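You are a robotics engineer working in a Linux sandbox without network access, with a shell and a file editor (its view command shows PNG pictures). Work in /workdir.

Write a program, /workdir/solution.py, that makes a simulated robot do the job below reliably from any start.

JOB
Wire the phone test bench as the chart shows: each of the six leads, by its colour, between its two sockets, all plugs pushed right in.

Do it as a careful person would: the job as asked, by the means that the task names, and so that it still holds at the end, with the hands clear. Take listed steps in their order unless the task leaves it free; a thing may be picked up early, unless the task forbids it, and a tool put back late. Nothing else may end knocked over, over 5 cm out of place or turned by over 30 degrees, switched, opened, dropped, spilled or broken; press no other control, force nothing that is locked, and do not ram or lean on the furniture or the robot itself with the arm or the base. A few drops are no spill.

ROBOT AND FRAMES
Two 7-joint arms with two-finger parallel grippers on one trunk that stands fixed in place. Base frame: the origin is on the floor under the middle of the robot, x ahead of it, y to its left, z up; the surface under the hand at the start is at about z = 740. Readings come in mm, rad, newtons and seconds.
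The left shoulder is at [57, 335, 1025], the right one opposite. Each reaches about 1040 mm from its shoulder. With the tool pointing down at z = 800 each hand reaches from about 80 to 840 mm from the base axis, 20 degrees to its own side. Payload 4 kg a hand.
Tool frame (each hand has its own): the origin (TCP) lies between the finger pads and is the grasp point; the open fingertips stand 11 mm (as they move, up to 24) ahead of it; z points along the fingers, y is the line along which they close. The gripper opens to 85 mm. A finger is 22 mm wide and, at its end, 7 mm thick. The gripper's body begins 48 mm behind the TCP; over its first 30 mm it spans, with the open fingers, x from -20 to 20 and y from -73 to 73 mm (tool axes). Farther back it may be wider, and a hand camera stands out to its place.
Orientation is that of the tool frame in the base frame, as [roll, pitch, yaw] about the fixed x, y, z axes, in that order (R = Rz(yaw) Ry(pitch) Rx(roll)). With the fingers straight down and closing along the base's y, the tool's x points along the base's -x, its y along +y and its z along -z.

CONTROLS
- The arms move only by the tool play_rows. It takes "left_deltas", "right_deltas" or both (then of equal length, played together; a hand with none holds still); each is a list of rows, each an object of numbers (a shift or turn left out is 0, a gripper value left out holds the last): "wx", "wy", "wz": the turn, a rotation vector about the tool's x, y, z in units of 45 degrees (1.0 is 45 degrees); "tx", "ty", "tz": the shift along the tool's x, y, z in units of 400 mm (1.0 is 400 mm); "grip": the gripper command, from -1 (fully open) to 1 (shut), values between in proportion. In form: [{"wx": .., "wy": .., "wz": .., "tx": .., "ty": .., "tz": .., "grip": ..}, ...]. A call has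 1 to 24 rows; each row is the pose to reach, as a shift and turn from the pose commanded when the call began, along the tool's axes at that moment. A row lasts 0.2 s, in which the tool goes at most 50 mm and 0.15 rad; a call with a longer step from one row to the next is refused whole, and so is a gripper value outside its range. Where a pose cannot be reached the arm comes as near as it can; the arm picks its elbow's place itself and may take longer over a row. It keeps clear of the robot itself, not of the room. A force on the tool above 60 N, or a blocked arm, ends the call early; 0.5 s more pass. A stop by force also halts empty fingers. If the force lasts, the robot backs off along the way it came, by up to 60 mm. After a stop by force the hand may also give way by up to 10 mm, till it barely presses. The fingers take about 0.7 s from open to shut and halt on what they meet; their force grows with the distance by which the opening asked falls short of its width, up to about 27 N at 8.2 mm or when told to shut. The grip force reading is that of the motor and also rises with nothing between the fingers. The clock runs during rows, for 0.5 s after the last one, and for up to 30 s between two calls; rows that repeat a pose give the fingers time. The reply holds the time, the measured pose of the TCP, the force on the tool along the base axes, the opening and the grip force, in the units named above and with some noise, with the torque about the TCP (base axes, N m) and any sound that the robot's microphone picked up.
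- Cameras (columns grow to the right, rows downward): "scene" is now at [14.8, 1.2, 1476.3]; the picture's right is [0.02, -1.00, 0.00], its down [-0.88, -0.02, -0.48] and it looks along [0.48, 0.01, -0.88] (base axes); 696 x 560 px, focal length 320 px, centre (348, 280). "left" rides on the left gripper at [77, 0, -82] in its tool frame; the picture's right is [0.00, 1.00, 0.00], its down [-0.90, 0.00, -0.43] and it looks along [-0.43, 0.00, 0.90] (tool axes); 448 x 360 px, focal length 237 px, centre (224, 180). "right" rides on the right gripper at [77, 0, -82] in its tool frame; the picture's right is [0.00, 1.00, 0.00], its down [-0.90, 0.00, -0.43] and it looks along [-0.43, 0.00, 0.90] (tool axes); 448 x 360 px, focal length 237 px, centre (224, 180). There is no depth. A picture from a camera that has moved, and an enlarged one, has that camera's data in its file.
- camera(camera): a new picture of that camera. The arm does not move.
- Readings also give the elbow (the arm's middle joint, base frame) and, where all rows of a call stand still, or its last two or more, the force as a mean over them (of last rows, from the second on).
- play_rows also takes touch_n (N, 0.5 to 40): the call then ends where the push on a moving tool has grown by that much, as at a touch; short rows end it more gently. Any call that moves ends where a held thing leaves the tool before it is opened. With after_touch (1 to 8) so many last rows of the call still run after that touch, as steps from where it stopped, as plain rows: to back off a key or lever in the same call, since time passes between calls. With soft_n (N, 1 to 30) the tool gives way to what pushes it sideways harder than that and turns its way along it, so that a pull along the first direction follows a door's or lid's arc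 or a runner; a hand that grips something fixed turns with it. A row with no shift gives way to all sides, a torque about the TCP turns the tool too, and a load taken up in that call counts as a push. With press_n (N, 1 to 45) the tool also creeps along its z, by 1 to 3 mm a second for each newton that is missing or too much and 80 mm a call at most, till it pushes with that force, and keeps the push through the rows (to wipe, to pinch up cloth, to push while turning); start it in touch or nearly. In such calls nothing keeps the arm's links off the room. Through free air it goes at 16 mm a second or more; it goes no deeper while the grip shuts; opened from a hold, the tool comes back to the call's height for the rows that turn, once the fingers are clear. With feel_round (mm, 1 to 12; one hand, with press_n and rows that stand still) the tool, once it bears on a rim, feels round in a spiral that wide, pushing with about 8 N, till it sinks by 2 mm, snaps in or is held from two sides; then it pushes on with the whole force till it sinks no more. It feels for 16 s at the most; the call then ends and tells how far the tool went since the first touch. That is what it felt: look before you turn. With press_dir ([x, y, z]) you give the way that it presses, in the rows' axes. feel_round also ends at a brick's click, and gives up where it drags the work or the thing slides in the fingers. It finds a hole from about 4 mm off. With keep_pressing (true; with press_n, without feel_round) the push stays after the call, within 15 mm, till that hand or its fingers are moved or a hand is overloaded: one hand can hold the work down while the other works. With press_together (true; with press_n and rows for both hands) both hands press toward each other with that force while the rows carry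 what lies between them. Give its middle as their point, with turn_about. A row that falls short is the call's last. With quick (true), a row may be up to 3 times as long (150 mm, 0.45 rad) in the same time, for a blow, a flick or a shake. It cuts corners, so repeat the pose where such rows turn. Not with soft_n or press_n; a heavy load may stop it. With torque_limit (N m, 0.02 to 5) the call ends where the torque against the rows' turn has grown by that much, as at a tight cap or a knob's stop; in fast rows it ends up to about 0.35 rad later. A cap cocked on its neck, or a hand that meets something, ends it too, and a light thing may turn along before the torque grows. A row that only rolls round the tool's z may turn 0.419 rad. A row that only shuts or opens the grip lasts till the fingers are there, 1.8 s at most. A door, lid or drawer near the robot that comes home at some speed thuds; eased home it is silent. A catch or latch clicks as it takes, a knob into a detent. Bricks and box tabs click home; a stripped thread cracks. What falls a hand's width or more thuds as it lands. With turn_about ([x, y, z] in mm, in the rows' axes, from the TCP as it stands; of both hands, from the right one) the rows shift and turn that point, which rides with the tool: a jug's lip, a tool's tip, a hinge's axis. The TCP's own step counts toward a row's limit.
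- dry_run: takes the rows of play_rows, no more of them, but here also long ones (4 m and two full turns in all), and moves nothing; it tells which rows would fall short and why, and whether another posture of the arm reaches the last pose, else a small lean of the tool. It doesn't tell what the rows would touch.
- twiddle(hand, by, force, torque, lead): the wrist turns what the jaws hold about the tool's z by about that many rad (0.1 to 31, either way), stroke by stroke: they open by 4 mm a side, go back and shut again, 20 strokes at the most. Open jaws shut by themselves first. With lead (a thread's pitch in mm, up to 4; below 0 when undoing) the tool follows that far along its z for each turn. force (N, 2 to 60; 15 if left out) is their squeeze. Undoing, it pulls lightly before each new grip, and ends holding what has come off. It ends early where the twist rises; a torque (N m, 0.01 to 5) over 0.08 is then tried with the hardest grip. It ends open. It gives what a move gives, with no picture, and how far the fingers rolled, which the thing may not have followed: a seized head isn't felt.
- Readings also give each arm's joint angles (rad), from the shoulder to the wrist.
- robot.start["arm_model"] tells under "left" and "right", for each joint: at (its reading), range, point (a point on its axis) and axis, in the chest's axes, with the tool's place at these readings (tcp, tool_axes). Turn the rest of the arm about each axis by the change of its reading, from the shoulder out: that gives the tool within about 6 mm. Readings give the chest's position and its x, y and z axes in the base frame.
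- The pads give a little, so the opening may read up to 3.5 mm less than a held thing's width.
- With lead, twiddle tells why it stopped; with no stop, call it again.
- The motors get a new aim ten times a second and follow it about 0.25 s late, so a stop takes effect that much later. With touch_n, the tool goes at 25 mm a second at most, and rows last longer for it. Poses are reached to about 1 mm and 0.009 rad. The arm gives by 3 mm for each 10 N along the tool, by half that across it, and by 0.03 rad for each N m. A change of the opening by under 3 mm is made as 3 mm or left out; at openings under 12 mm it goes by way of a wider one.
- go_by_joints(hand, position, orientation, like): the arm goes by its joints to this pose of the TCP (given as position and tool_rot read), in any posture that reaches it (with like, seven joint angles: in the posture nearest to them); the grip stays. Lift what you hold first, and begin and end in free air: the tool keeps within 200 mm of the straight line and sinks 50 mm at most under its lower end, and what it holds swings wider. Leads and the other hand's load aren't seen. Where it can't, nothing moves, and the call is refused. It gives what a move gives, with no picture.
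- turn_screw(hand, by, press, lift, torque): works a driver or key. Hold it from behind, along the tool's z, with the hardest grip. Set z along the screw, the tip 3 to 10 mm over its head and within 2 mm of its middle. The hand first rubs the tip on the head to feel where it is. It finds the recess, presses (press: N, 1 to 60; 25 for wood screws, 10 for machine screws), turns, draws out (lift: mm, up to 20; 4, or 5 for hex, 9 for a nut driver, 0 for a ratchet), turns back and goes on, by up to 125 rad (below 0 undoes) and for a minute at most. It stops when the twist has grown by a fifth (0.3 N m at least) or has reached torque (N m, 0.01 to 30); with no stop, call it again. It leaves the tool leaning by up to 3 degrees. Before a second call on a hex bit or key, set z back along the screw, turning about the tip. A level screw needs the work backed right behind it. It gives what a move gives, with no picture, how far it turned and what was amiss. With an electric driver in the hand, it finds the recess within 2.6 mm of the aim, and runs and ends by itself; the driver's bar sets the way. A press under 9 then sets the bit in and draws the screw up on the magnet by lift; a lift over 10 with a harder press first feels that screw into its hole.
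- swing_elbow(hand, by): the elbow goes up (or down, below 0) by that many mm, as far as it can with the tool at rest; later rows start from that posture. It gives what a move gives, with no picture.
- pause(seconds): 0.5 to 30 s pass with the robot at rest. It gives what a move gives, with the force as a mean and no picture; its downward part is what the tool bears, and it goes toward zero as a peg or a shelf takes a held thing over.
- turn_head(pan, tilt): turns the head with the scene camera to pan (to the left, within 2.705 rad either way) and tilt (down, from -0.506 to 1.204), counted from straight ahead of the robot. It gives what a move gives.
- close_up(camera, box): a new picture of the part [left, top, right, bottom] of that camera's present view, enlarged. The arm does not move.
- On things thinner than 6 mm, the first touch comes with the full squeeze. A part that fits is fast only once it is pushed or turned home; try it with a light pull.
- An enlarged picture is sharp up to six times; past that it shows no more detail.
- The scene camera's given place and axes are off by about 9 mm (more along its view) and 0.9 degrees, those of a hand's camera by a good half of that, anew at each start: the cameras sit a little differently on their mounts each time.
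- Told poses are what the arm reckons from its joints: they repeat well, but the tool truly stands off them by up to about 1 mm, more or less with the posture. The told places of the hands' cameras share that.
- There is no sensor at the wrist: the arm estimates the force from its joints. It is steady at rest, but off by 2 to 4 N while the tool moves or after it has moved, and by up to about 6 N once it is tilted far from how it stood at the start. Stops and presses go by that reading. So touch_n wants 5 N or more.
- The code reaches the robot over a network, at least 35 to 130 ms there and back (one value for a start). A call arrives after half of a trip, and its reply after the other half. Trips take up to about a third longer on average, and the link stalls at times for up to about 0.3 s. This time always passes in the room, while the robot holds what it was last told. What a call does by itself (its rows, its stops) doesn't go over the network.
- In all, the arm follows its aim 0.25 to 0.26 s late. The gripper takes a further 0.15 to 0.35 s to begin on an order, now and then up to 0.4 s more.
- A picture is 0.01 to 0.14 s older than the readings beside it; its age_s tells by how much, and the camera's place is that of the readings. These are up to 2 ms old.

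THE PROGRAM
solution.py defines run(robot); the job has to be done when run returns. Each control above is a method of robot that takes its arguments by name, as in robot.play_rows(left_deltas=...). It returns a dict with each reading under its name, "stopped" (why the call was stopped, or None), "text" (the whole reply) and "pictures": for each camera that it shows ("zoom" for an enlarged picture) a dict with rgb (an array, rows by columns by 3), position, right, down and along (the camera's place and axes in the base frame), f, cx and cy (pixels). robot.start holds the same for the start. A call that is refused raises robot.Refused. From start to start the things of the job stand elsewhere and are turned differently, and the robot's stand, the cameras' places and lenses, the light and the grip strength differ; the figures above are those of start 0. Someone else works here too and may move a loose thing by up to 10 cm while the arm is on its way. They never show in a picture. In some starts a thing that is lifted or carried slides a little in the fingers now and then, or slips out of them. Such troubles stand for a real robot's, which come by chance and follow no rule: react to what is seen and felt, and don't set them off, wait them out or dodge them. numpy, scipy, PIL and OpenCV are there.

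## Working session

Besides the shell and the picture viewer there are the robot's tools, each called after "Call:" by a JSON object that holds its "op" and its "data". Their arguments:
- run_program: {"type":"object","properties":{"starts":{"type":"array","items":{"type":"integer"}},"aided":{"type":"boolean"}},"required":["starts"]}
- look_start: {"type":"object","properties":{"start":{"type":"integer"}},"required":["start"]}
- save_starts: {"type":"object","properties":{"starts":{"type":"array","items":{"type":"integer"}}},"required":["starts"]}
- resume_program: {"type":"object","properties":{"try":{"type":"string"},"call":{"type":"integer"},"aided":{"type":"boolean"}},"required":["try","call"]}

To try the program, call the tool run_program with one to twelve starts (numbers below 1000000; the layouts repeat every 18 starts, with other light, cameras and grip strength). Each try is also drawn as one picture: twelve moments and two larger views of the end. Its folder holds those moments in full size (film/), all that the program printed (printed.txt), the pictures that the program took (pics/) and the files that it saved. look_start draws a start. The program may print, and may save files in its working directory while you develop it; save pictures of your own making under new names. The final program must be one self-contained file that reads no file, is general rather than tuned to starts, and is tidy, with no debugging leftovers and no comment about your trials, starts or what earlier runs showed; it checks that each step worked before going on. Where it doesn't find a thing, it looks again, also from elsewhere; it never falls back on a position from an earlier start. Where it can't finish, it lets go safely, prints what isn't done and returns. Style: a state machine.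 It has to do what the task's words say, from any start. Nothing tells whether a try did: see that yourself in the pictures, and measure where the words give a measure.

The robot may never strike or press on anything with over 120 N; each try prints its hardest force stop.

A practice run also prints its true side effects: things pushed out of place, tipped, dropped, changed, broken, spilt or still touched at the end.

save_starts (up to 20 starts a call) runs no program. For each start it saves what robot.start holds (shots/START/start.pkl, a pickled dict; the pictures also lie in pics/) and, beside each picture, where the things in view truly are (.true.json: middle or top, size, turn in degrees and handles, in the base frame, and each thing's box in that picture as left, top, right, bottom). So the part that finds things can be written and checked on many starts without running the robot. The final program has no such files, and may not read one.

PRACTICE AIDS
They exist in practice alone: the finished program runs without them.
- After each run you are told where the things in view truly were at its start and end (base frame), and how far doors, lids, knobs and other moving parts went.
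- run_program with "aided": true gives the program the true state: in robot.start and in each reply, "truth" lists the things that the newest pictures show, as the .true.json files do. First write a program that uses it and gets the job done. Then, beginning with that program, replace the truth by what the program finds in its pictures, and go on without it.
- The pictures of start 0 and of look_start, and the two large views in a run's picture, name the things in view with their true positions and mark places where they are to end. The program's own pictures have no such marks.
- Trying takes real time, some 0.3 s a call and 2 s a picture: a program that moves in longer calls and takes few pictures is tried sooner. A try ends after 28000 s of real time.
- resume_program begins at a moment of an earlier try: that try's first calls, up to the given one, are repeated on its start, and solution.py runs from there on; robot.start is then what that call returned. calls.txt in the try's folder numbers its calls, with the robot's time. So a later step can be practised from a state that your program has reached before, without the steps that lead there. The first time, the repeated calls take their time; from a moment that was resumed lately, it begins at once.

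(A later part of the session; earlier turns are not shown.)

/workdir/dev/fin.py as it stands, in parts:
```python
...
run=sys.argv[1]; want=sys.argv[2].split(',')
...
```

Call:
{"op": "run_program", "data": {"starts": [133,134,135,136,137,138,139,140,141,142,143,144], "aided": false}}

```text
start 133: the program ran to its end; ended at 1125 s after 647 calls; force stops 0; side effects: none; picture: runs/035_start133/film.png
truly, at the start (base frame, mm): black lead middle [380.0, -36.0, 742.0]; black plug middle [377.0, 284.0, 745.0], turned 0.0 degrees; black plug middle [381.0, -355.0, 745.0], turned -180.0 degrees; green lead middle [444.0, 254.0, 743.0]; green plug middle [459.0, 402.0, 745.0], turned -6.0 degrees; green plug middle [428.0, 105.0, 745.0], turned 174.0 degrees; white lead middle [521.0, -215.0, 742.0]; white plug middle [527.0, -24.0, 744.0], turned 5.0 degrees; white plug middle [492.0, -405.0, 744.0], turned 169.0 degrees; red lead middle [541.0, 298.0, 743.0]; red plug middle [573.0, 454.0, 745.0], turned -12.0 degrees; red plug middle [506.0, 142.0, 745.0], turned 168.0 degrees; blue lead middle [470.0, -88.0, 742.0]; blue plug middle [465.0, 89.0, 744.0], turned 1.0 degrees; blue plug middle [473.0, -264.0, 744.0], turned -179.0 degrees; yellow lead middle [567.0, -54.0, 742.0]
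truly, at the end (base frame, mm): black lead middle [601.0, -23.0, 810.0]; black plug middle [610.0, 207.0, 815.0], turned 133.0 degrees; black plug middle [610.0, -265.0, 785.0], turned 90.0 degrees; green lead middle [624.0, 310.0, 872.0]; green plug middle [610.0, 335.0, 781.0], turned 66.0 degrees; green plug middle [610.0, 245.0, 815.0], turned 90.0 degrees; white lead middle [620.0, 19.0, 835.0]; white plug middle [610.0, 128.0, 817.0], turned 90.0 degrees; white plug middle [610.0, -94.0, 785.0], turned 90.0 degrees; red lead middle [638.0, 119.0, 868.0]; red plug middle [610.0, 169.0, 815.0], turned 66.0 degrees; red plug middle [610.0, 39.0, 797.0], turned 90.0 degrees; blue lead middle [630.0, -223.0, 867.0]; blue plug middle [610.0, -136.0, 785.0], turned 89.0 degrees; blue plug middle [610.0, -319.0, 788.0], turned 91.0 degrees; yellow lead middle [653.0, -100.0, 835.0]
All twelve plugs are in.

start 134: the program ran to its end; ended at 968 s after 594 calls; force stops 0; side effects: none; picture: runs/035_start134/film.png
truly, at the start (base frame, mm): black lead middle [342.0, -43.0, 742.0]; black plug middle [368.0, 275.0, 745.0], turned -5.0 degrees; black plug middle [312.0, -361.0, 745.0], turned 175.0 degrees; green lead middle [321.0, 272.0, 743.0]; green plug middle [309.0, 421.0, 745.0], turned 4.0 degrees; green plug middle [331.0, 122.0, 745.0], turned -176.0 degrees; white lead middle [383.0, -177.0, 743.0]; white plug middle [360.0, 13.0, 744.0], turned 7.0 degrees; white plug middle [423.0, -364.0, 744.0], turned -159.0 degrees; red lead middle [404.0, 289.0, 743.0]; red plug middle [428.0, 446.0, 745.0], turned -9.0 degrees; red plug middle [378.0, 132.0, 745.0], turned 171.0 degrees; blue lead middle [396.0, -258.0, 742.0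]; blue plug middle [392.0, -85.0, 744.0], turned 13.0 degrees; blue plug middle [391.0, -432.0, 744.0], turned -177.0 degrees; yellow lead middle [417.0, -25.0, 742.0]
truly, at the end (base frame, mm): black lead middle [500.0, -28.0, 806.0]; black plug middle [510.0, 207.0, 815.0], turned 90.0 degrees; black plug middle [510.0, -265.0, 785.0], turned 46.0 degrees; green lead middle [525.0, 310.0, 871.0]; green plug middle [510.0, 335.0, 781.0], turned 41.0 degrees; green plug middle [510.0, 245.0, 815.0], turned 90.0 degrees; white lead middle [519.0, 17.0, 828.0]; white plug middle [509.0, 128.0, 817.0], turned 90.0 degrees; white plug middle [510.0, -94.0, 785.0], turned 89.0 degrees; red lead middle [510.0, 110.0, 821.0]; red plug middle [510.0, 169.0, 815.0], turned 90.0 degrees; red plug middle [510.0, 39.0, 797.0], turned 90.0 degrees; blue lead middle [554.0, -233.0, 825.0]; blue plug middle [510.0, -136.0, 785.0], turned 90.0 degrees; blue plug middle [510.0, -319.0, 788.0], turned 89.0 degrees; yellow lead middle [556.0, -102.0, 842.0]
All twelve plugs are in.

start 135: the program ran to its end; ended at 1358 s after 783 calls; force stops 0; side effects: none; picture: runs/035_start135/film.png
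truly, at the start (base frame, mm): black lead middle [421.0, -8.0, 742.0]; black plug middle [405.0, 311.0, 745.0], turned 3.0 degrees; black plug middle [434.0, -327.0, 745.0], turned -177.0 degrees; green lead middle [455.0, 187.0, 743.0]; green plug middle [461.0, 336.0, 745.0], turned -2.0 degrees; green plug middle [448.0, 37.0, 745.0], turned 178.0 degrees; white lead middle [449.0, -256.0, 742.0]; white plug middle [445.0, -64.0, 744.0], turned 1.0 degrees; white plug middle [450.0, -448.0, 744.0], turned -179.0 degrees; red lead middle [541.0, 123.0, 743.0]; red plug middle [525.0, 282.0, 745.0], turned 6.0 degrees; red plug middle [556.0, -35.0, 745.0], turned -175.0 degrees; blue lead middle [491.0, -298.0, 742.0]; blue plug middle [498.0, -121.0, 744.0], turned -2.0 degrees; blue plug middle [483.0, -474.0, 744.0], turned 178.0 degrees; yellow lead middle [546.0, -57.0, 744.0]
truly, at the end (base frame, mm): black lead middle [598.0, -75.0, 803.0]; black plug middle [610.0, 157.0, 815.0], turned 90.0 degrees; black plug middle [610.0, -315.0, 785.0], turned 90.0 degrees; green lead middle [625.0, 260.0, 871.0]; green plug middle [610.0, 285.0, 781.0], turned 90.0 degrees; green plug middle [610.0, 195.0, 815.0], turned 90.0 degrees; white lead middle [613.0, -37.0, 827.0]; white plug middle [609.0, 79.0, 817.0], turned 90.0 degrees; white plug middle [610.0, -144.0, 785.0], turned 89.0 degrees; red lead middle [642.0, 48.0, 871.0]; red plug middle [610.0, 119.0, 815.0], turned 90.0 degrees; red plug middle [610.0, -11.0, 797.0], turned 135.0 degrees; blue lead middle [647.0, -278.0, 844.0]; blue plug middle [610.0, -186.0, 785.0], turned 91.0 degrees; blue plug middle [610.0, -369.0, 788.0], turned 88.0 degrees; yellow lead middle [655.0, -154.0, 838.0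]
the left arm did not arrive: stopped in row 4 (left hand): the held thing left the tool; the commanded pose is now the measured one
All twelve plugs are in.

start 136: the program ran to its end; ended at 1645 s after 916 calls; force stops 0; side effects: none; picture: runs/035_start136/film.png
truly, at the start (base frame, mm): black lead middle [528.0, 23.0, 743.0]; black plug middle [524.0, 342.0, 745.0], turned -5.0 degrees; black plug middle [510.0, -294.0, 746.0], turned 177.0 degrees; green lead middle [410.0, 240.0, 743.0]; green plug middle [432.0, 388.0, 745.0], turned -9.0 degrees; green plug middle [385.0, 93.0, 745.0], turned 171.0 degrees; white lead middle [448.0, -94.0, 742.0]; white plug middle [469.0, 97.0, 744.0], turned -6.0 degrees; white plug middle [425.0, -285.0, 744.0], turned 174.0 degrees; red lead middle [536.0, 243.0, 744.0]; red plug middle [565.0, 400.0, 745.0], turned -10.0 degrees; red plug middle [499.0, 88.0, 746.0], turned 166.0 degrees; blue lead middle [524.0, -250.0, 742.0]; blue plug middle [480.0, -78.0, 744.0], turned 9.0 degrees; blue plug middle [566.0, -421.0, 744.0], turned -166.0 degrees; yellow lead middle [567.0, -65.0, 742.0]
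truly, at the end (base frame, mm): black lead middle [599.0, -25.0, 804.0]; black plug middle [610.0, 207.0, 815.0], turned 90.0 degrees; black plug middle [610.0, -265.0, 785.0], turned 91.0 degrees; green lead middle [624.0, 311.0, 871.0]; green plug middle [610.0, 335.0, 781.0], turned 65.0 degrees; green plug middle [610.0, 245.0, 815.0], turned 90.0 degrees; white lead middle [650.0, 10.0, 856.0]; white plug middle [610.0, 128.0, 817.0], turned 90.0 degrees; white plug middle [610.0, -94.0, 785.0], turned 90.0 degrees; red lead middle [640.0, 117.0, 867.0]; red plug middle [610.0, 169.0, 815.0], turned 90.0 degrees; red plug middle [610.0, 39.0, 797.0], turned 90.0 degrees; blue lead middle [613.0, -242.0, 817.0]; blue plug middle [610.0, -136.0, 785.0], turned 91.0 degrees; blue plug middle [610.0, -319.0, 788.0], turned 88.0 degrees; yellow lead middle [620.0, -103.0, 812.0]
the yellow plug lies awkwardly
the yellow plug lies awkwardly
the blue plug does not enter phone usb
the blue plug does not enter phone usb
All twelve plugs are in.

start 137: the program ran to its end; ended at 1135 s after 652 calls; force stops 0; side effects: none; picture: runs/035_start137/film.png
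truly, at the start (base frame, mm): black lead middle [337.0, 104.0, 742.0]; black plug middle [327.0, 424.0, 745.0], turned 1.0 degrees; black plug middle [343.0, -215.0, 745.0], turned -179.0 degrees; green lead middle [397.0, 381.0, 743.0]; green plug middle [378.0, 529.0, 745.0], turned 7.0 degrees; green plug middle [414.0, 232.0, 745.0], turned -173.0 degrees; white lead middle [474.0, -119.0, 742.0]; white plug middle [411.0, 62.0, 744.0], turned 18.0 degrees; white plug middle [531.0, -301.0, 744.0], turned -165.0 degrees; red lead middle [507.0, 278.0, 743.0]; red plug middle [503.0, 438.0, 745.0], turned 1.0 degrees; red plug middle [508.0, 119.0, 745.0], turned -179.0 degrees; blue lead middle [443.0, -155.0, 743.0]; blue plug middle [465.0, 16.0, 744.0], turned -4.0 degrees; blue plug middle [468.0, -321.0, 744.0], turned -151.0 degrees; yellow lead middle [489.0, 146.0, 742.0]
truly, at the end (base frame, mm): black lead middle [553.0, 77.0, 809.0]; black plug middle [560.0, 307.0, 815.0], turned 134.0 degrees; black plug middle [560.0, -165.0, 785.0], turned 91.0 degrees; green lead middle [582.0, 406.0, 869.0]; green plug middle [560.0, 435.0, 781.0], turned 65.0 degrees; green plug middle [560.0, 345.0, 815.0], turned 65.0 degrees; white lead middle [565.0, 119.0, 822.0]; white plug middle [560.0, 228.0, 817.0], turned 90.0 degrees; white plug middle [560.0, 6.0, 785.0], turned 90.0 degrees; red lead middle [583.0, 191.0, 877.0]; red plug middle [560.0, 269.0, 815.0], turned 38.0 degrees; red plug middle [560.0, 139.0, 797.0], turned 179.0 degrees; blue lead middle [595.0, -125.0, 849.0]; blue plug middle [560.0, -36.0, 785.0], turned 89.0 degrees; blue plug middle [560.0, -219.0, 788.0], turned 88.0 degrees; yellow lead middle [606.0, -5.0, 835.0]
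All twelve plugs are in.

start 138: the program ran to its end; ended at 1339 s after 772 calls; force stops 0; side effects: none; picture: runs/035_start138/film.png
truly, at the start (base frame, mm): black lead middle [559.0, -112.0, 742.0]; black plug middle [517.0, 204.0, 745.0], turned 8.0 degrees; black plug middle [595.0, -430.0, 745.0], turned -173.0 degrees; green lead middle [485.0, 247.0, 743.0]; green plug middle [491.0, 396.0, 745.0], turned -3.0 degrees; green plug middle [477.0, 97.0, 745.0], turned 177.0 degrees; white lead middle [440.0, -134.0, 742.0]; white plug middle [426.0, 58.0, 744.0], turned 4.0 degrees; white plug middle [452.0, -325.0, 744.0], turned -176.0 degrees; red lead middle [563.0, 280.0, 743.0]; red plug middle [563.0, 439.0, 745.0], turned -1.0 degrees; red plug middle [560.0, 120.0, 745.0], turned 179.0 degrees; blue lead middle [543.0, -123.0, 742.0]; blue plug middle [533.0, 54.0, 744.0], turned 3.0 degrees; blue plug middle [550.0, -299.0, 744.0], turned -177.0 degrees; yellow lead middle [592.0, 65.0, 742.0]
truly, at the end (base frame, mm): black lead middle [651.0, -28.0, 808.0]; black plug middle [660.0, 207.0, 815.0], turned 91.0 degrees; black plug middle [660.0, -265.0, 785.0], turned 91.0 degrees; green lead middle [674.0, 311.0, 872.0]; green plug middle [660.0, 335.0, 781.0], turned 65.0 degrees; green plug middle [660.0, 245.0, 815.0], turned 90.0 degrees; white lead middle [663.0, 4.0, 840.0]; white plug middle [660.0, 128.0, 817.0], turned 90.0 degrees; white plug middle [660.0, -94.0, 785.0], turned 91.0 degrees; red lead middle [655.0, 107.0, 816.0]; red plug middle [660.0, 169.0, 815.0], turned 41.0 degrees; red plug middle [660.0, 39.0, 797.0], turned 90.0 degrees; blue lead middle [696.0, -220.0, 846.0]; blue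 plug middle [660.0, -136.0, 785.0], turned 91.0 degrees; blue plug middle [660.0, -319.0, 788.0], turned 93.0 degrees; yellow lead middle [705.0, -106.0, 833.0]
something is in the fingers' way
something is in the fingers' way
the fingers stand 4.2 mm apart on a plug of 16.0 mm
the fingers stand 2.3 mm apart on a plug of 16.0 mm
All twelve plugs are in.

start 139: the program ran to its end; ended at 1089 s after 648 calls; force stops 0; side effects: none; picture: runs/035_start139/film.png
truly, at the start (base frame, mm): black lead middle [512.0, -23.0, 742.0]; black plug middle [526.0, 296.0, 745.0], turned -3.0 degrees; black plug middle [494.0, -342.0, 745.0], turned 177.0 degrees; green lead middle [543.0, 223.0, 743.0]; green plug middle [554.0, 372.0, 745.0], turned -4.0 degrees; green plug middle [531.0, 74.0, 745.0], turned 176.0 degrees; white lead middle [532.0, -230.0, 742.0]; white plug middle [546.0, -38.0, 744.0], turned -4.0 degrees; white plug middle [516.0, -421.0, 744.0], turned 176.0 degrees; red lead middle [636.0, 239.0, 743.0]; red plug middle [655.0, 397.0, 745.0], turned -6.0 degrees; red plug middle [616.0, 80.0, 745.0], turned 177.0 degrees; blue lead middle [591.0, -179.0, 742.0]; blue plug middle [598.0, -2.0, 744.0], turned -2.0 degrees; blue plug middle [582.0, -354.0, 744.0], turned 178.0 degrees; yellow lead middle [632.0, 17.0, 744.0]
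truly, at the end (base frame, mm): black lead middle [701.0, -23.0, 811.0]; black plug middle [710.0, 207.0, 815.0], turned 134.0 degrees; black plug middle [710.0, -265.0, 785.0], turned 90.0 degrees; green lead middle [726.0, 311.0, 871.0]; green plug middle [710.0, 335.0, 781.0], turned 90.0 degrees; green plug middle [710.0, 245.0, 815.0], turned 90.0 degrees; white lead middle [719.0, 18.0, 831.0]; white plug middle [710.0, 128.0, 817.0], turned 90.0 degrees; white plug middle [710.0, -94.0, 785.0], turned 88.0 degrees; red lead middle [741.0, 119.0, 863.0]; red plug middle [710.0, 169.0, 815.0], turned 90.0 degrees; red plug middle [710.0, 39.0, 797.0], turned 90.0 degrees; blue lead middle [745.0, -221.0, 848.0]; blue plug middle [710.0, -136.0, 785.0], turned 91.0 degrees; blue plug middle [710.0, -319.0, 788.0], turned 90.0 degrees; yellow lead middle [745.0, -99.0, 868.0]
All twelve plugs are in.

start 140: the program ran to its end; ended at 1332 s after 801 calls; force stops 0; side effects: none; picture: runs/035_start140/film.png
truly, at the start (base frame, mm): black lead middle [290.0, 148.0, 742.0]; black plug middle [291.0, 467.0, 745.0], turned -1.0 degrees; black plug middle [284.0, -172.0, 745.0], turned 179.0 degrees; green lead middle [351.0, 350.0, 743.0]; green plug middle [363.0, 499.0, 745.0], turned -5.0 degrees; green plug middle [337.0, 201.0, 745.0], turned 175.0 degrees; white lead middle [468.0, -191.0, 742.0]; white plug middle [463.0, 1.0, 744.0], turned 2.0 degrees; white plug middle [471.0, -383.0, 744.0], turned -179.0 degrees; red lead middle [413.0, 290.0, 743.0]; red plug middle [422.0, 449.0, 745.0], turned -4.0 degrees; red plug middle [402.0, 131.0, 745.0], turned 176.0 degrees; blue lead middle [384.0, -55.0, 742.0];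 blue plug middle [334.0, 115.0, 744.0], turned 16.0 degrees; blue plug middle [431.0, -225.0, 744.0], turned -164.0 degrees; yellow lead middle [442.0, 87.0, 742.0]
truly, at the end (base frame, mm): black lead middle [498.0, 26.0, 809.0]; black plug middle [510.0, 257.0, 815.0], turned 135.0 degrees; black plug middle [510.0, -215.0, 785.0], turned 90.0 degrees; green lead middle [521.0, 360.0, 874.0]; green plug middle [510.0, 385.0, 781.0], turned 40.0 degrees; green plug middle [510.0, 295.0, 815.0], turned 115.0 degrees; white lead middle [521.0, 55.0, 824.0]; white plug middle [510.0, 178.0, 817.0], turned 91.0 degrees; white plug middle [510.0, -44.0, 785.0], turned 91.0 degrees; red lead middle [542.0, 165.0, 865.0]; red plug middle [510.0, 219.0, 815.0], turned 90.0 degrees; red plug middle [510.0, 89.0, 797.0], turned 90.0 degrees; blue lead middle [554.0, -175.0, 811.0]; blue plug middle [510.0, -86.0, 785.0], turned 90.0 degrees; blue plug middle [510.0, -269.0, 788.0], turned 90.0 degrees; yellow lead middle [513.0, -56.0, 801.0]
there is no room to lay out the yellow lead
All twelve plugs are in.

start 141: the program ran to its end; ended at 1044 s after 610 calls; force stops 0; side effects: none; picture: runs/035_start141/film.png
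truly, at the start (base frame, mm): black lead middle [340.0, 43.0, 742.0]; black plug middle [331.0, 362.0, 745.0], turned 1.0 degrees; black plug middle [345.0, -277.0, 745.0], turned -179.0 degrees; green lead middle [394.0, 269.0, 743.0]; green plug middle [377.0, 417.0, 745.0], turned 6.0 degrees; green plug middle [410.0, 120.0, 745.0], turned -174.0 degrees; white lead middle [380.0, -150.0, 742.0]; white plug middle [376.0, 42.0, 744.0], turned 1.0 degrees; white plug middle [382.0, -342.0, 744.0], turned -179.0 degrees; red lead middle [462.0, 293.0, 743.0]; red plug middle [462.0, 452.0, 745.0], turned 0.0 degrees; red plug middle [460.0, 133.0, 745.0], turned 180.0 degrees; blue lead middle [458.0, -184.0, 742.0]; blue plug middle [432.0, -9.0, 744.0], turned 8.0 degrees; blue plug middle [481.0, -358.0, 744.0], turned -172.0 degrees; yellow lead middle [510.0, 128.0, 742.0]
truly, at the end (base frame, mm): black lead middle [550.0, 27.0, 807.0]; black plug middle [560.0, 257.0, 815.0], turned 135.0 degrees; black plug middle [560.0, -215.0, 785.0], turned 91.0 degrees; green lead middle [568.0, 362.0, 873.0]; green plug middle [560.0, 385.0, 781.0], turned 65.0 degrees; green plug middle [560.0, 295.0, 815.0], turned 115.0 degrees; white lead middle [588.0, 72.0, 874.0]; white plug middle [560.0, 178.0, 817.0], turned 90.0 degrees; white plug middle [560.0, -44.0, 785.0], turned 90.0 degrees; red lead middle [594.0, 165.0, 863.0]; red plug middle [560.0, 219.0, 815.0], turned 115.0 degrees; red plug middle [560.0, 89.0, 797.0], turned 90.0 degrees; blue lead middle [572.0, -188.0, 808.0]; blue plug middle [560.0, -86.0, 785.0], turned 90.0 degrees; blue plug middle [560.0, -269.0, 788.0], turned 90.0 degrees; yellow lead middle [607.0, -55.0, 837.0]
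All twelve plugs are in.

start 142: the program ran to its end; ended at 1268 s after 760 calls; force stops 0; side effects: none; picture: runs/035_start142/film.png
truly, at the start (base frame, mm): black lead middle [344.0, -107.0, 742.0]; black plug middle [346.0, 213.0, 745.0], turned -1.0 degrees; black plug middle [339.0, -426.0, 745.0], turned 179.0 degrees; green lead middle [372.0, 227.0, 743.0]; green plug middle [368.0, 377.0, 745.0], turned 1.0 degrees; green plug middle [374.0, 78.0, 745.0], turned -179.0 degrees; white lead middle [387.0, -249.0, 742.0]; white plug middle [392.0, -57.0, 744.0], turned -2.0 degrees; white plug middle [379.0, -441.0, 744.0], turned 178.0 degrees; red lead middle [457.0, 190.0, 743.0]; red plug middle [491.0, 345.0, 745.0], turned -13.0 degrees; red plug middle [420.0, 34.0, 745.0], turned 167.0 degrees; blue lead middle [481.0, -283.0, 742.0]; blue plug middle [435.0, -113.0, 744.0], turned 15.0 degrees; blue plug middle [524.0, -454.0, 744.0], turned -165.0 degrees; yellow lead middle [481.0, -53.0, 742.0]
truly, at the end (base frame, mm): black lead middle [550.0, -79.0, 806.0]; black plug middle [560.0, 157.0, 815.0], turned 90.0 degrees; black plug middle [560.0, -315.0, 785.0], turned 46.0 degrees; green lead middle [577.0, 261.0, 870.0]; green plug middle [560.0, 285.0, 781.0], turned 115.0 degrees; green plug middle [560.0, 195.0, 815.0], turned 90.0 degrees; white lead middle [570.0, -33.0, 836.0]; white plug middle [560.0, 78.0, 817.0], turned 90.0 degrees; white plug middle [560.0, -144.0, 785.0], turned 90.0 degrees; red lead middle [590.0, 68.0, 866.0]; red plug middle [560.0, 119.0, 815.0], turned 90.0 degrees; red plug middle [560.0, -11.0, 797.0], turned 90.0 degrees; blue lead middle [606.0, -278.0, 820.0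]; blue plug middle [560.0, -186.0, 785.0], turned 90.0 degrees; blue plug middle [560.0, -369.0, 788.0], turned 90.0 degrees; yellow lead middle [604.0, -165.0, 831.0]
All twelve plugs are in.

start 143: the program ran to its end; ended at 1182 s after 689 calls; force stops 0; side effects: none; picture: runs/035_start143/film.png
truly, at the start (base frame, mm): black lead middle [519.0, 66.0, 742.0]; black plug middle [505.0, 385.0, 745.0], turned 2.0 degrees; black plug middle [531.0, -254.0, 745.0], turned -178.0 degrees; green lead middle [543.0, 247.0, 743.0]; green plug middle [550.0, 396.0, 745.0], turned -3.0 degrees; green plug middle [534.0, 97.0, 745.0], turned 177.0 degrees; white lead middle [587.0, -173.0, 742.0]; white plug middle [596.0, 18.0, 744.0], turned -3.0 degrees; white plug middle [576.0, -365.0, 744.0], turned 177.0 degrees; red lead middle [665.0, 176.0, 743.0]; red plug middle [660.0, 335.0, 745.0], turned 1.0 degrees; red plug middle [667.0, 16.0, 745.0], turned -179.0 degrees; blue lead middle [639.0, -234.0, 742.0]; blue plug middle [607.0, -60.0, 746.0], turned 12.0 degrees; blue plug middle [668.0, -408.0, 744.0], turned -169.0 degrees; yellow lead middle [656.0, -2.0, 742.0]
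truly, at the end (base frame, mm): black lead middle [702.0, -23.0, 811.0]; black plug middle [710.0, 207.0, 815.0], turned 134.0 degrees; green lead middle [726.0, 311.0, 870.0]; green plug middle [710.0, 335.0, 781.0], turned 90.0 degrees; green plug middle [710.0, 245.0, 815.0], turned 90.0 degrees; white lead middle [720.0, 5.0, 853.0]; white plug middle [710.0, 129.0, 817.0], turned 91.0 degrees; red lead middle [746.0, 98.0, 867.0]; red plug middle [710.0, 169.0, 815.0], turned 90.0 degrees; red plug middle [710.0, 39.0, 797.0], turned 135.0 degrees; blue lead middle [747.0, -232.0, 813.0]; blue plug middle [710.0, -135.0, 785.0], turned 91.0 degrees; yellow lead middle [754.0, -106.0, 830.0]; yellow plug middle [710.0, -9.0, 797.0], turned 90.0 degrees; eye cup middle [534.0, 640.0, 747.0], turned -90.0 degrees; eyepiece middle [534.0, 725.0, 763.0], turned -90.0 degrees
All twelve plugs are in.

start 144: the program ran to its end; ended at 1409 s after 811 calls; force stops 0; side effects: none; picture: runs/035_start144/film.png
truly, at the start (base frame, mm): black lead middle [305.0, 21.0, 742.0]; black plug middle [310.0, 341.0, 745.0], turned -1.0 degrees; black plug middle [296.0, -298.0, 745.0], turned 179.0 degrees; green lead middle [342.0, 235.0, 743.0]; green plug middle [347.0, 384.0, 745.0], turned -2.0 degrees; green plug middle [335.0, 85.0, 745.0], turned 178.0 degrees; white lead middle [365.0, -236.0, 742.0]; white plug middle [355.0, -45.0, 744.0], turned 3.0 degrees; white plug middle [374.0, -428.0, 744.0], turned -177.0 degrees; red lead middle [443.0, 232.0, 744.0]; red plug middle [448.0, 386.0, 745.0], turned -19.0 degrees; red plug middle [484.0, 82.0, 746.0], turned -167.0 degrees; blue lead middle [393.0, -162.0, 742.0]; blue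 plug middle [390.0, 15.0, 744.0], turned 1.0 degrees; blue plug middle [394.0, -338.0, 744.0], turned -179.0 degrees; yellow lead middle [450.0, 78.0, 742.0]
truly, at the end (base frame, mm): black lead middle [500.0, -24.0, 806.0]; black plug middle [510.0, 207.0, 815.0], turned 136.0 degrees; black plug middle [510.0, -265.0, 785.0], turned 65.0 degrees; green lead middle [519.0, 311.0, 874.0]; green plug middle [510.0, 335.0, 781.0], turned 40.0 degrees; green plug middle [510.0, 245.0, 815.0], turned 115.0 degrees; white lead middle [556.0, 13.0, 849.0]; white plug middle [510.0, 128.0, 817.0], turned 90.0 degrees; white plug middle [510.0, -94.0, 785.0], turned 89.0 degrees; red lead middle [533.0, 103.0, 858.0]; red plug middle [510.0, 169.0, 815.0], turned 26.0 degrees; red plug middle [510.0, 39.0, 797.0], turned 89.0 degrees; blue lead middle [552.0, -230.0, 811.0]; blue plug middle [510.0, -136.0, 785.0], turned 90.0 degrees; blue plug middle [510.0, -319.0, 788.0], turned 90.0 degrees; yellow lead middle [547.0, -103.0, 820.0]
the red plug does not enter supply plus
something is in the fingers' way
something is in the fingers' way
All twelve plugs are in.
```

```bash
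cd /workdir; cmp solution.py /tmp/solution_035.py && echo same; cd dev; cat fin.py; python3 fin.py 035 mo,pp,pu,to; ls -la /tmp/a.png
```

```text
same
import sys,glob,json,re,cv2,numpy as np
# montage of the last close-up of chosen sockets in final-build runs
run=sys.argv[1]; want=sys.argv[2].split(',')
S={"ep":(335,30),"se":(245,64),"sm":(207,64),"sp":(169,64),"su":(128,64),"mi":(39,46),"mo":(-9,46),"ti":(-94,31.5),"to":(-136,31.5),"pp":(-223,33),"pm":(-265,33),"pu":(-319,33)}
dirs=sorted(glob.glob(f'../runs/{run}_start*'),key=lambda d:int(d.split('start')[-1]))
if len(sys.argv)>3: dirs=[d for d in dirs if d.split('start')[-1] in sys.argv[3].split(',')]
cols=[]
for d in dirs:
    js=sorted(glob.glob(d+'/pics/*.json'),key=lambda f:int(re.findall(r'(\d+)_',f.split('/')[-1])[0]))
    last=max(i for i,f in enumerate(js) if f.endswith('_scene.json'))
    Z=[(f,json.load(open(f))) for f in js[last+1:]]
    # order the close-ups from left to right by their view centre
    def y(j):
        w,h=696,560
        ray=np.array(j['along'])+np.array(j['right'])*(w/2-j['cx'])/j['f']+np.array(j['down'])*(h/2-j['cy'])/j['f']
        p=np.array(j['position']); return (p+ray*(800-p[2])/ray[2])[1]
    Z.sort(key=lambda z:-y(z[1]))
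    col=[]
    for k in want:
        i=list(S).index(k)
        if len(Z)==12:
            im=cv2.imread(Z[i][0][:-5]+'.png'); h,w=im.shape[:2]
            im=im[h//2-130:h//2+130,w//2-90:w//2+90]
        else: im=np.zeros((260,180,3),np.uint8)
        s=float(sys.argv[4]) if len(sys.argv)>4 else 0.7
        im=cv2.resize(im,None,fx=s,fy=s,interpolation=cv2.INTER_CUBIC if s>1 else cv2.INTER_AREA)
        cv2.putText(im,d.split('start')[-1]+' '+k,(2,12),0,0.4,(0,0,255),1)
        col.append(im)
    cols.append(np.vstack(col))
cv2.imwrite('/tmp/a.png',np.hstack(cols))
-rw-r--r-- 1 agent agent 1667551 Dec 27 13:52 /tmp/a.png
```

View /tmp/a.png

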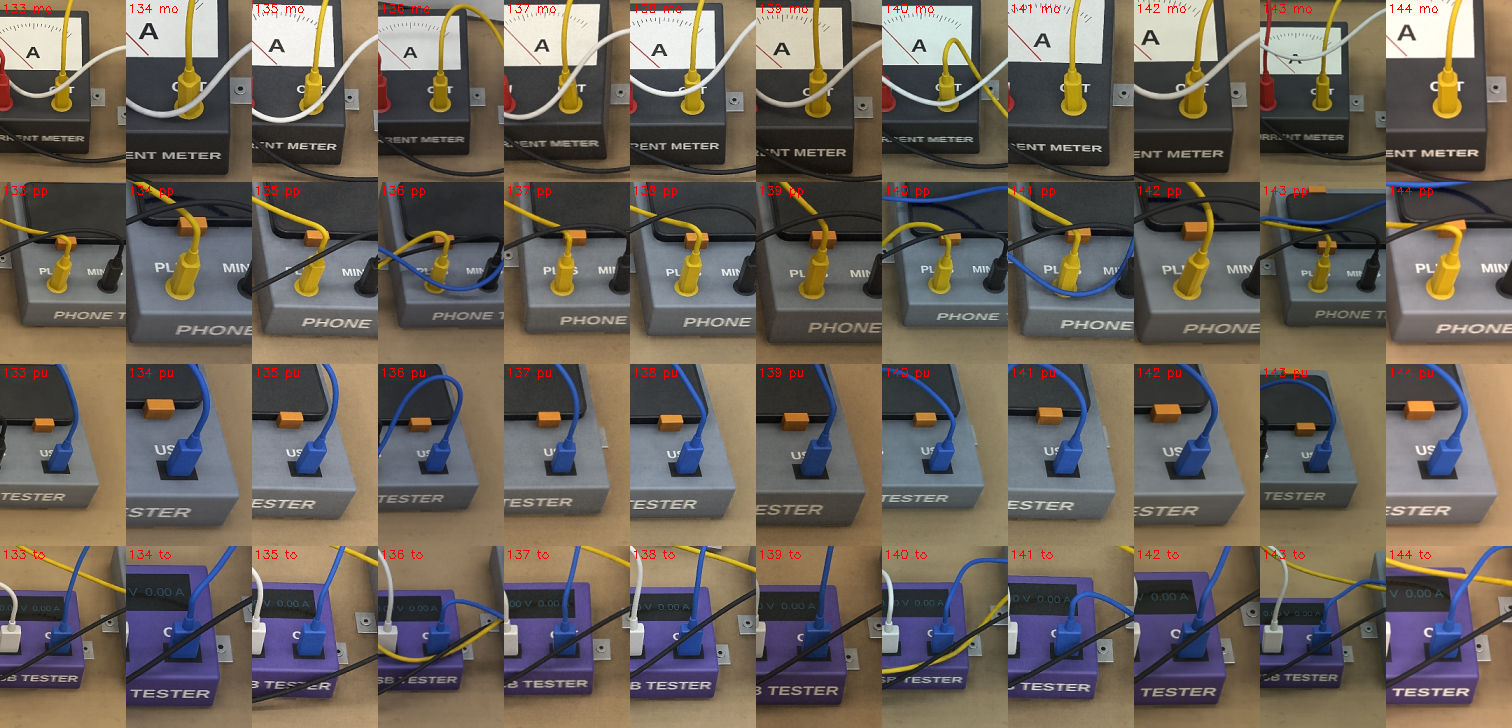

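```bash
cd /workdir/dev; python3 fin.py 035 ep,se,sm,sp && cp /tmp/a.png /tmp/b1.png; python3 fin.py 035 su,mi,ti,pm && cp /tmp/a.png /tmp/b2.png; python3 - <<'E'
import subprocess,cv2,numpy as np
ims=[]
for k in ['ti','pm','pu','pp']:
    subprocess.run(['python3','fin.py','035',k,'143','2'])
    ims.append(cv2.imread('/tmp/a.png'))
cv2.imwrite('/tmp/b3.png',np.hstack(ims))
E
ls /workdir/runs/035_start143
```

```text
calls.txt
film
film.png
pics
printed.txt
solution.py
```

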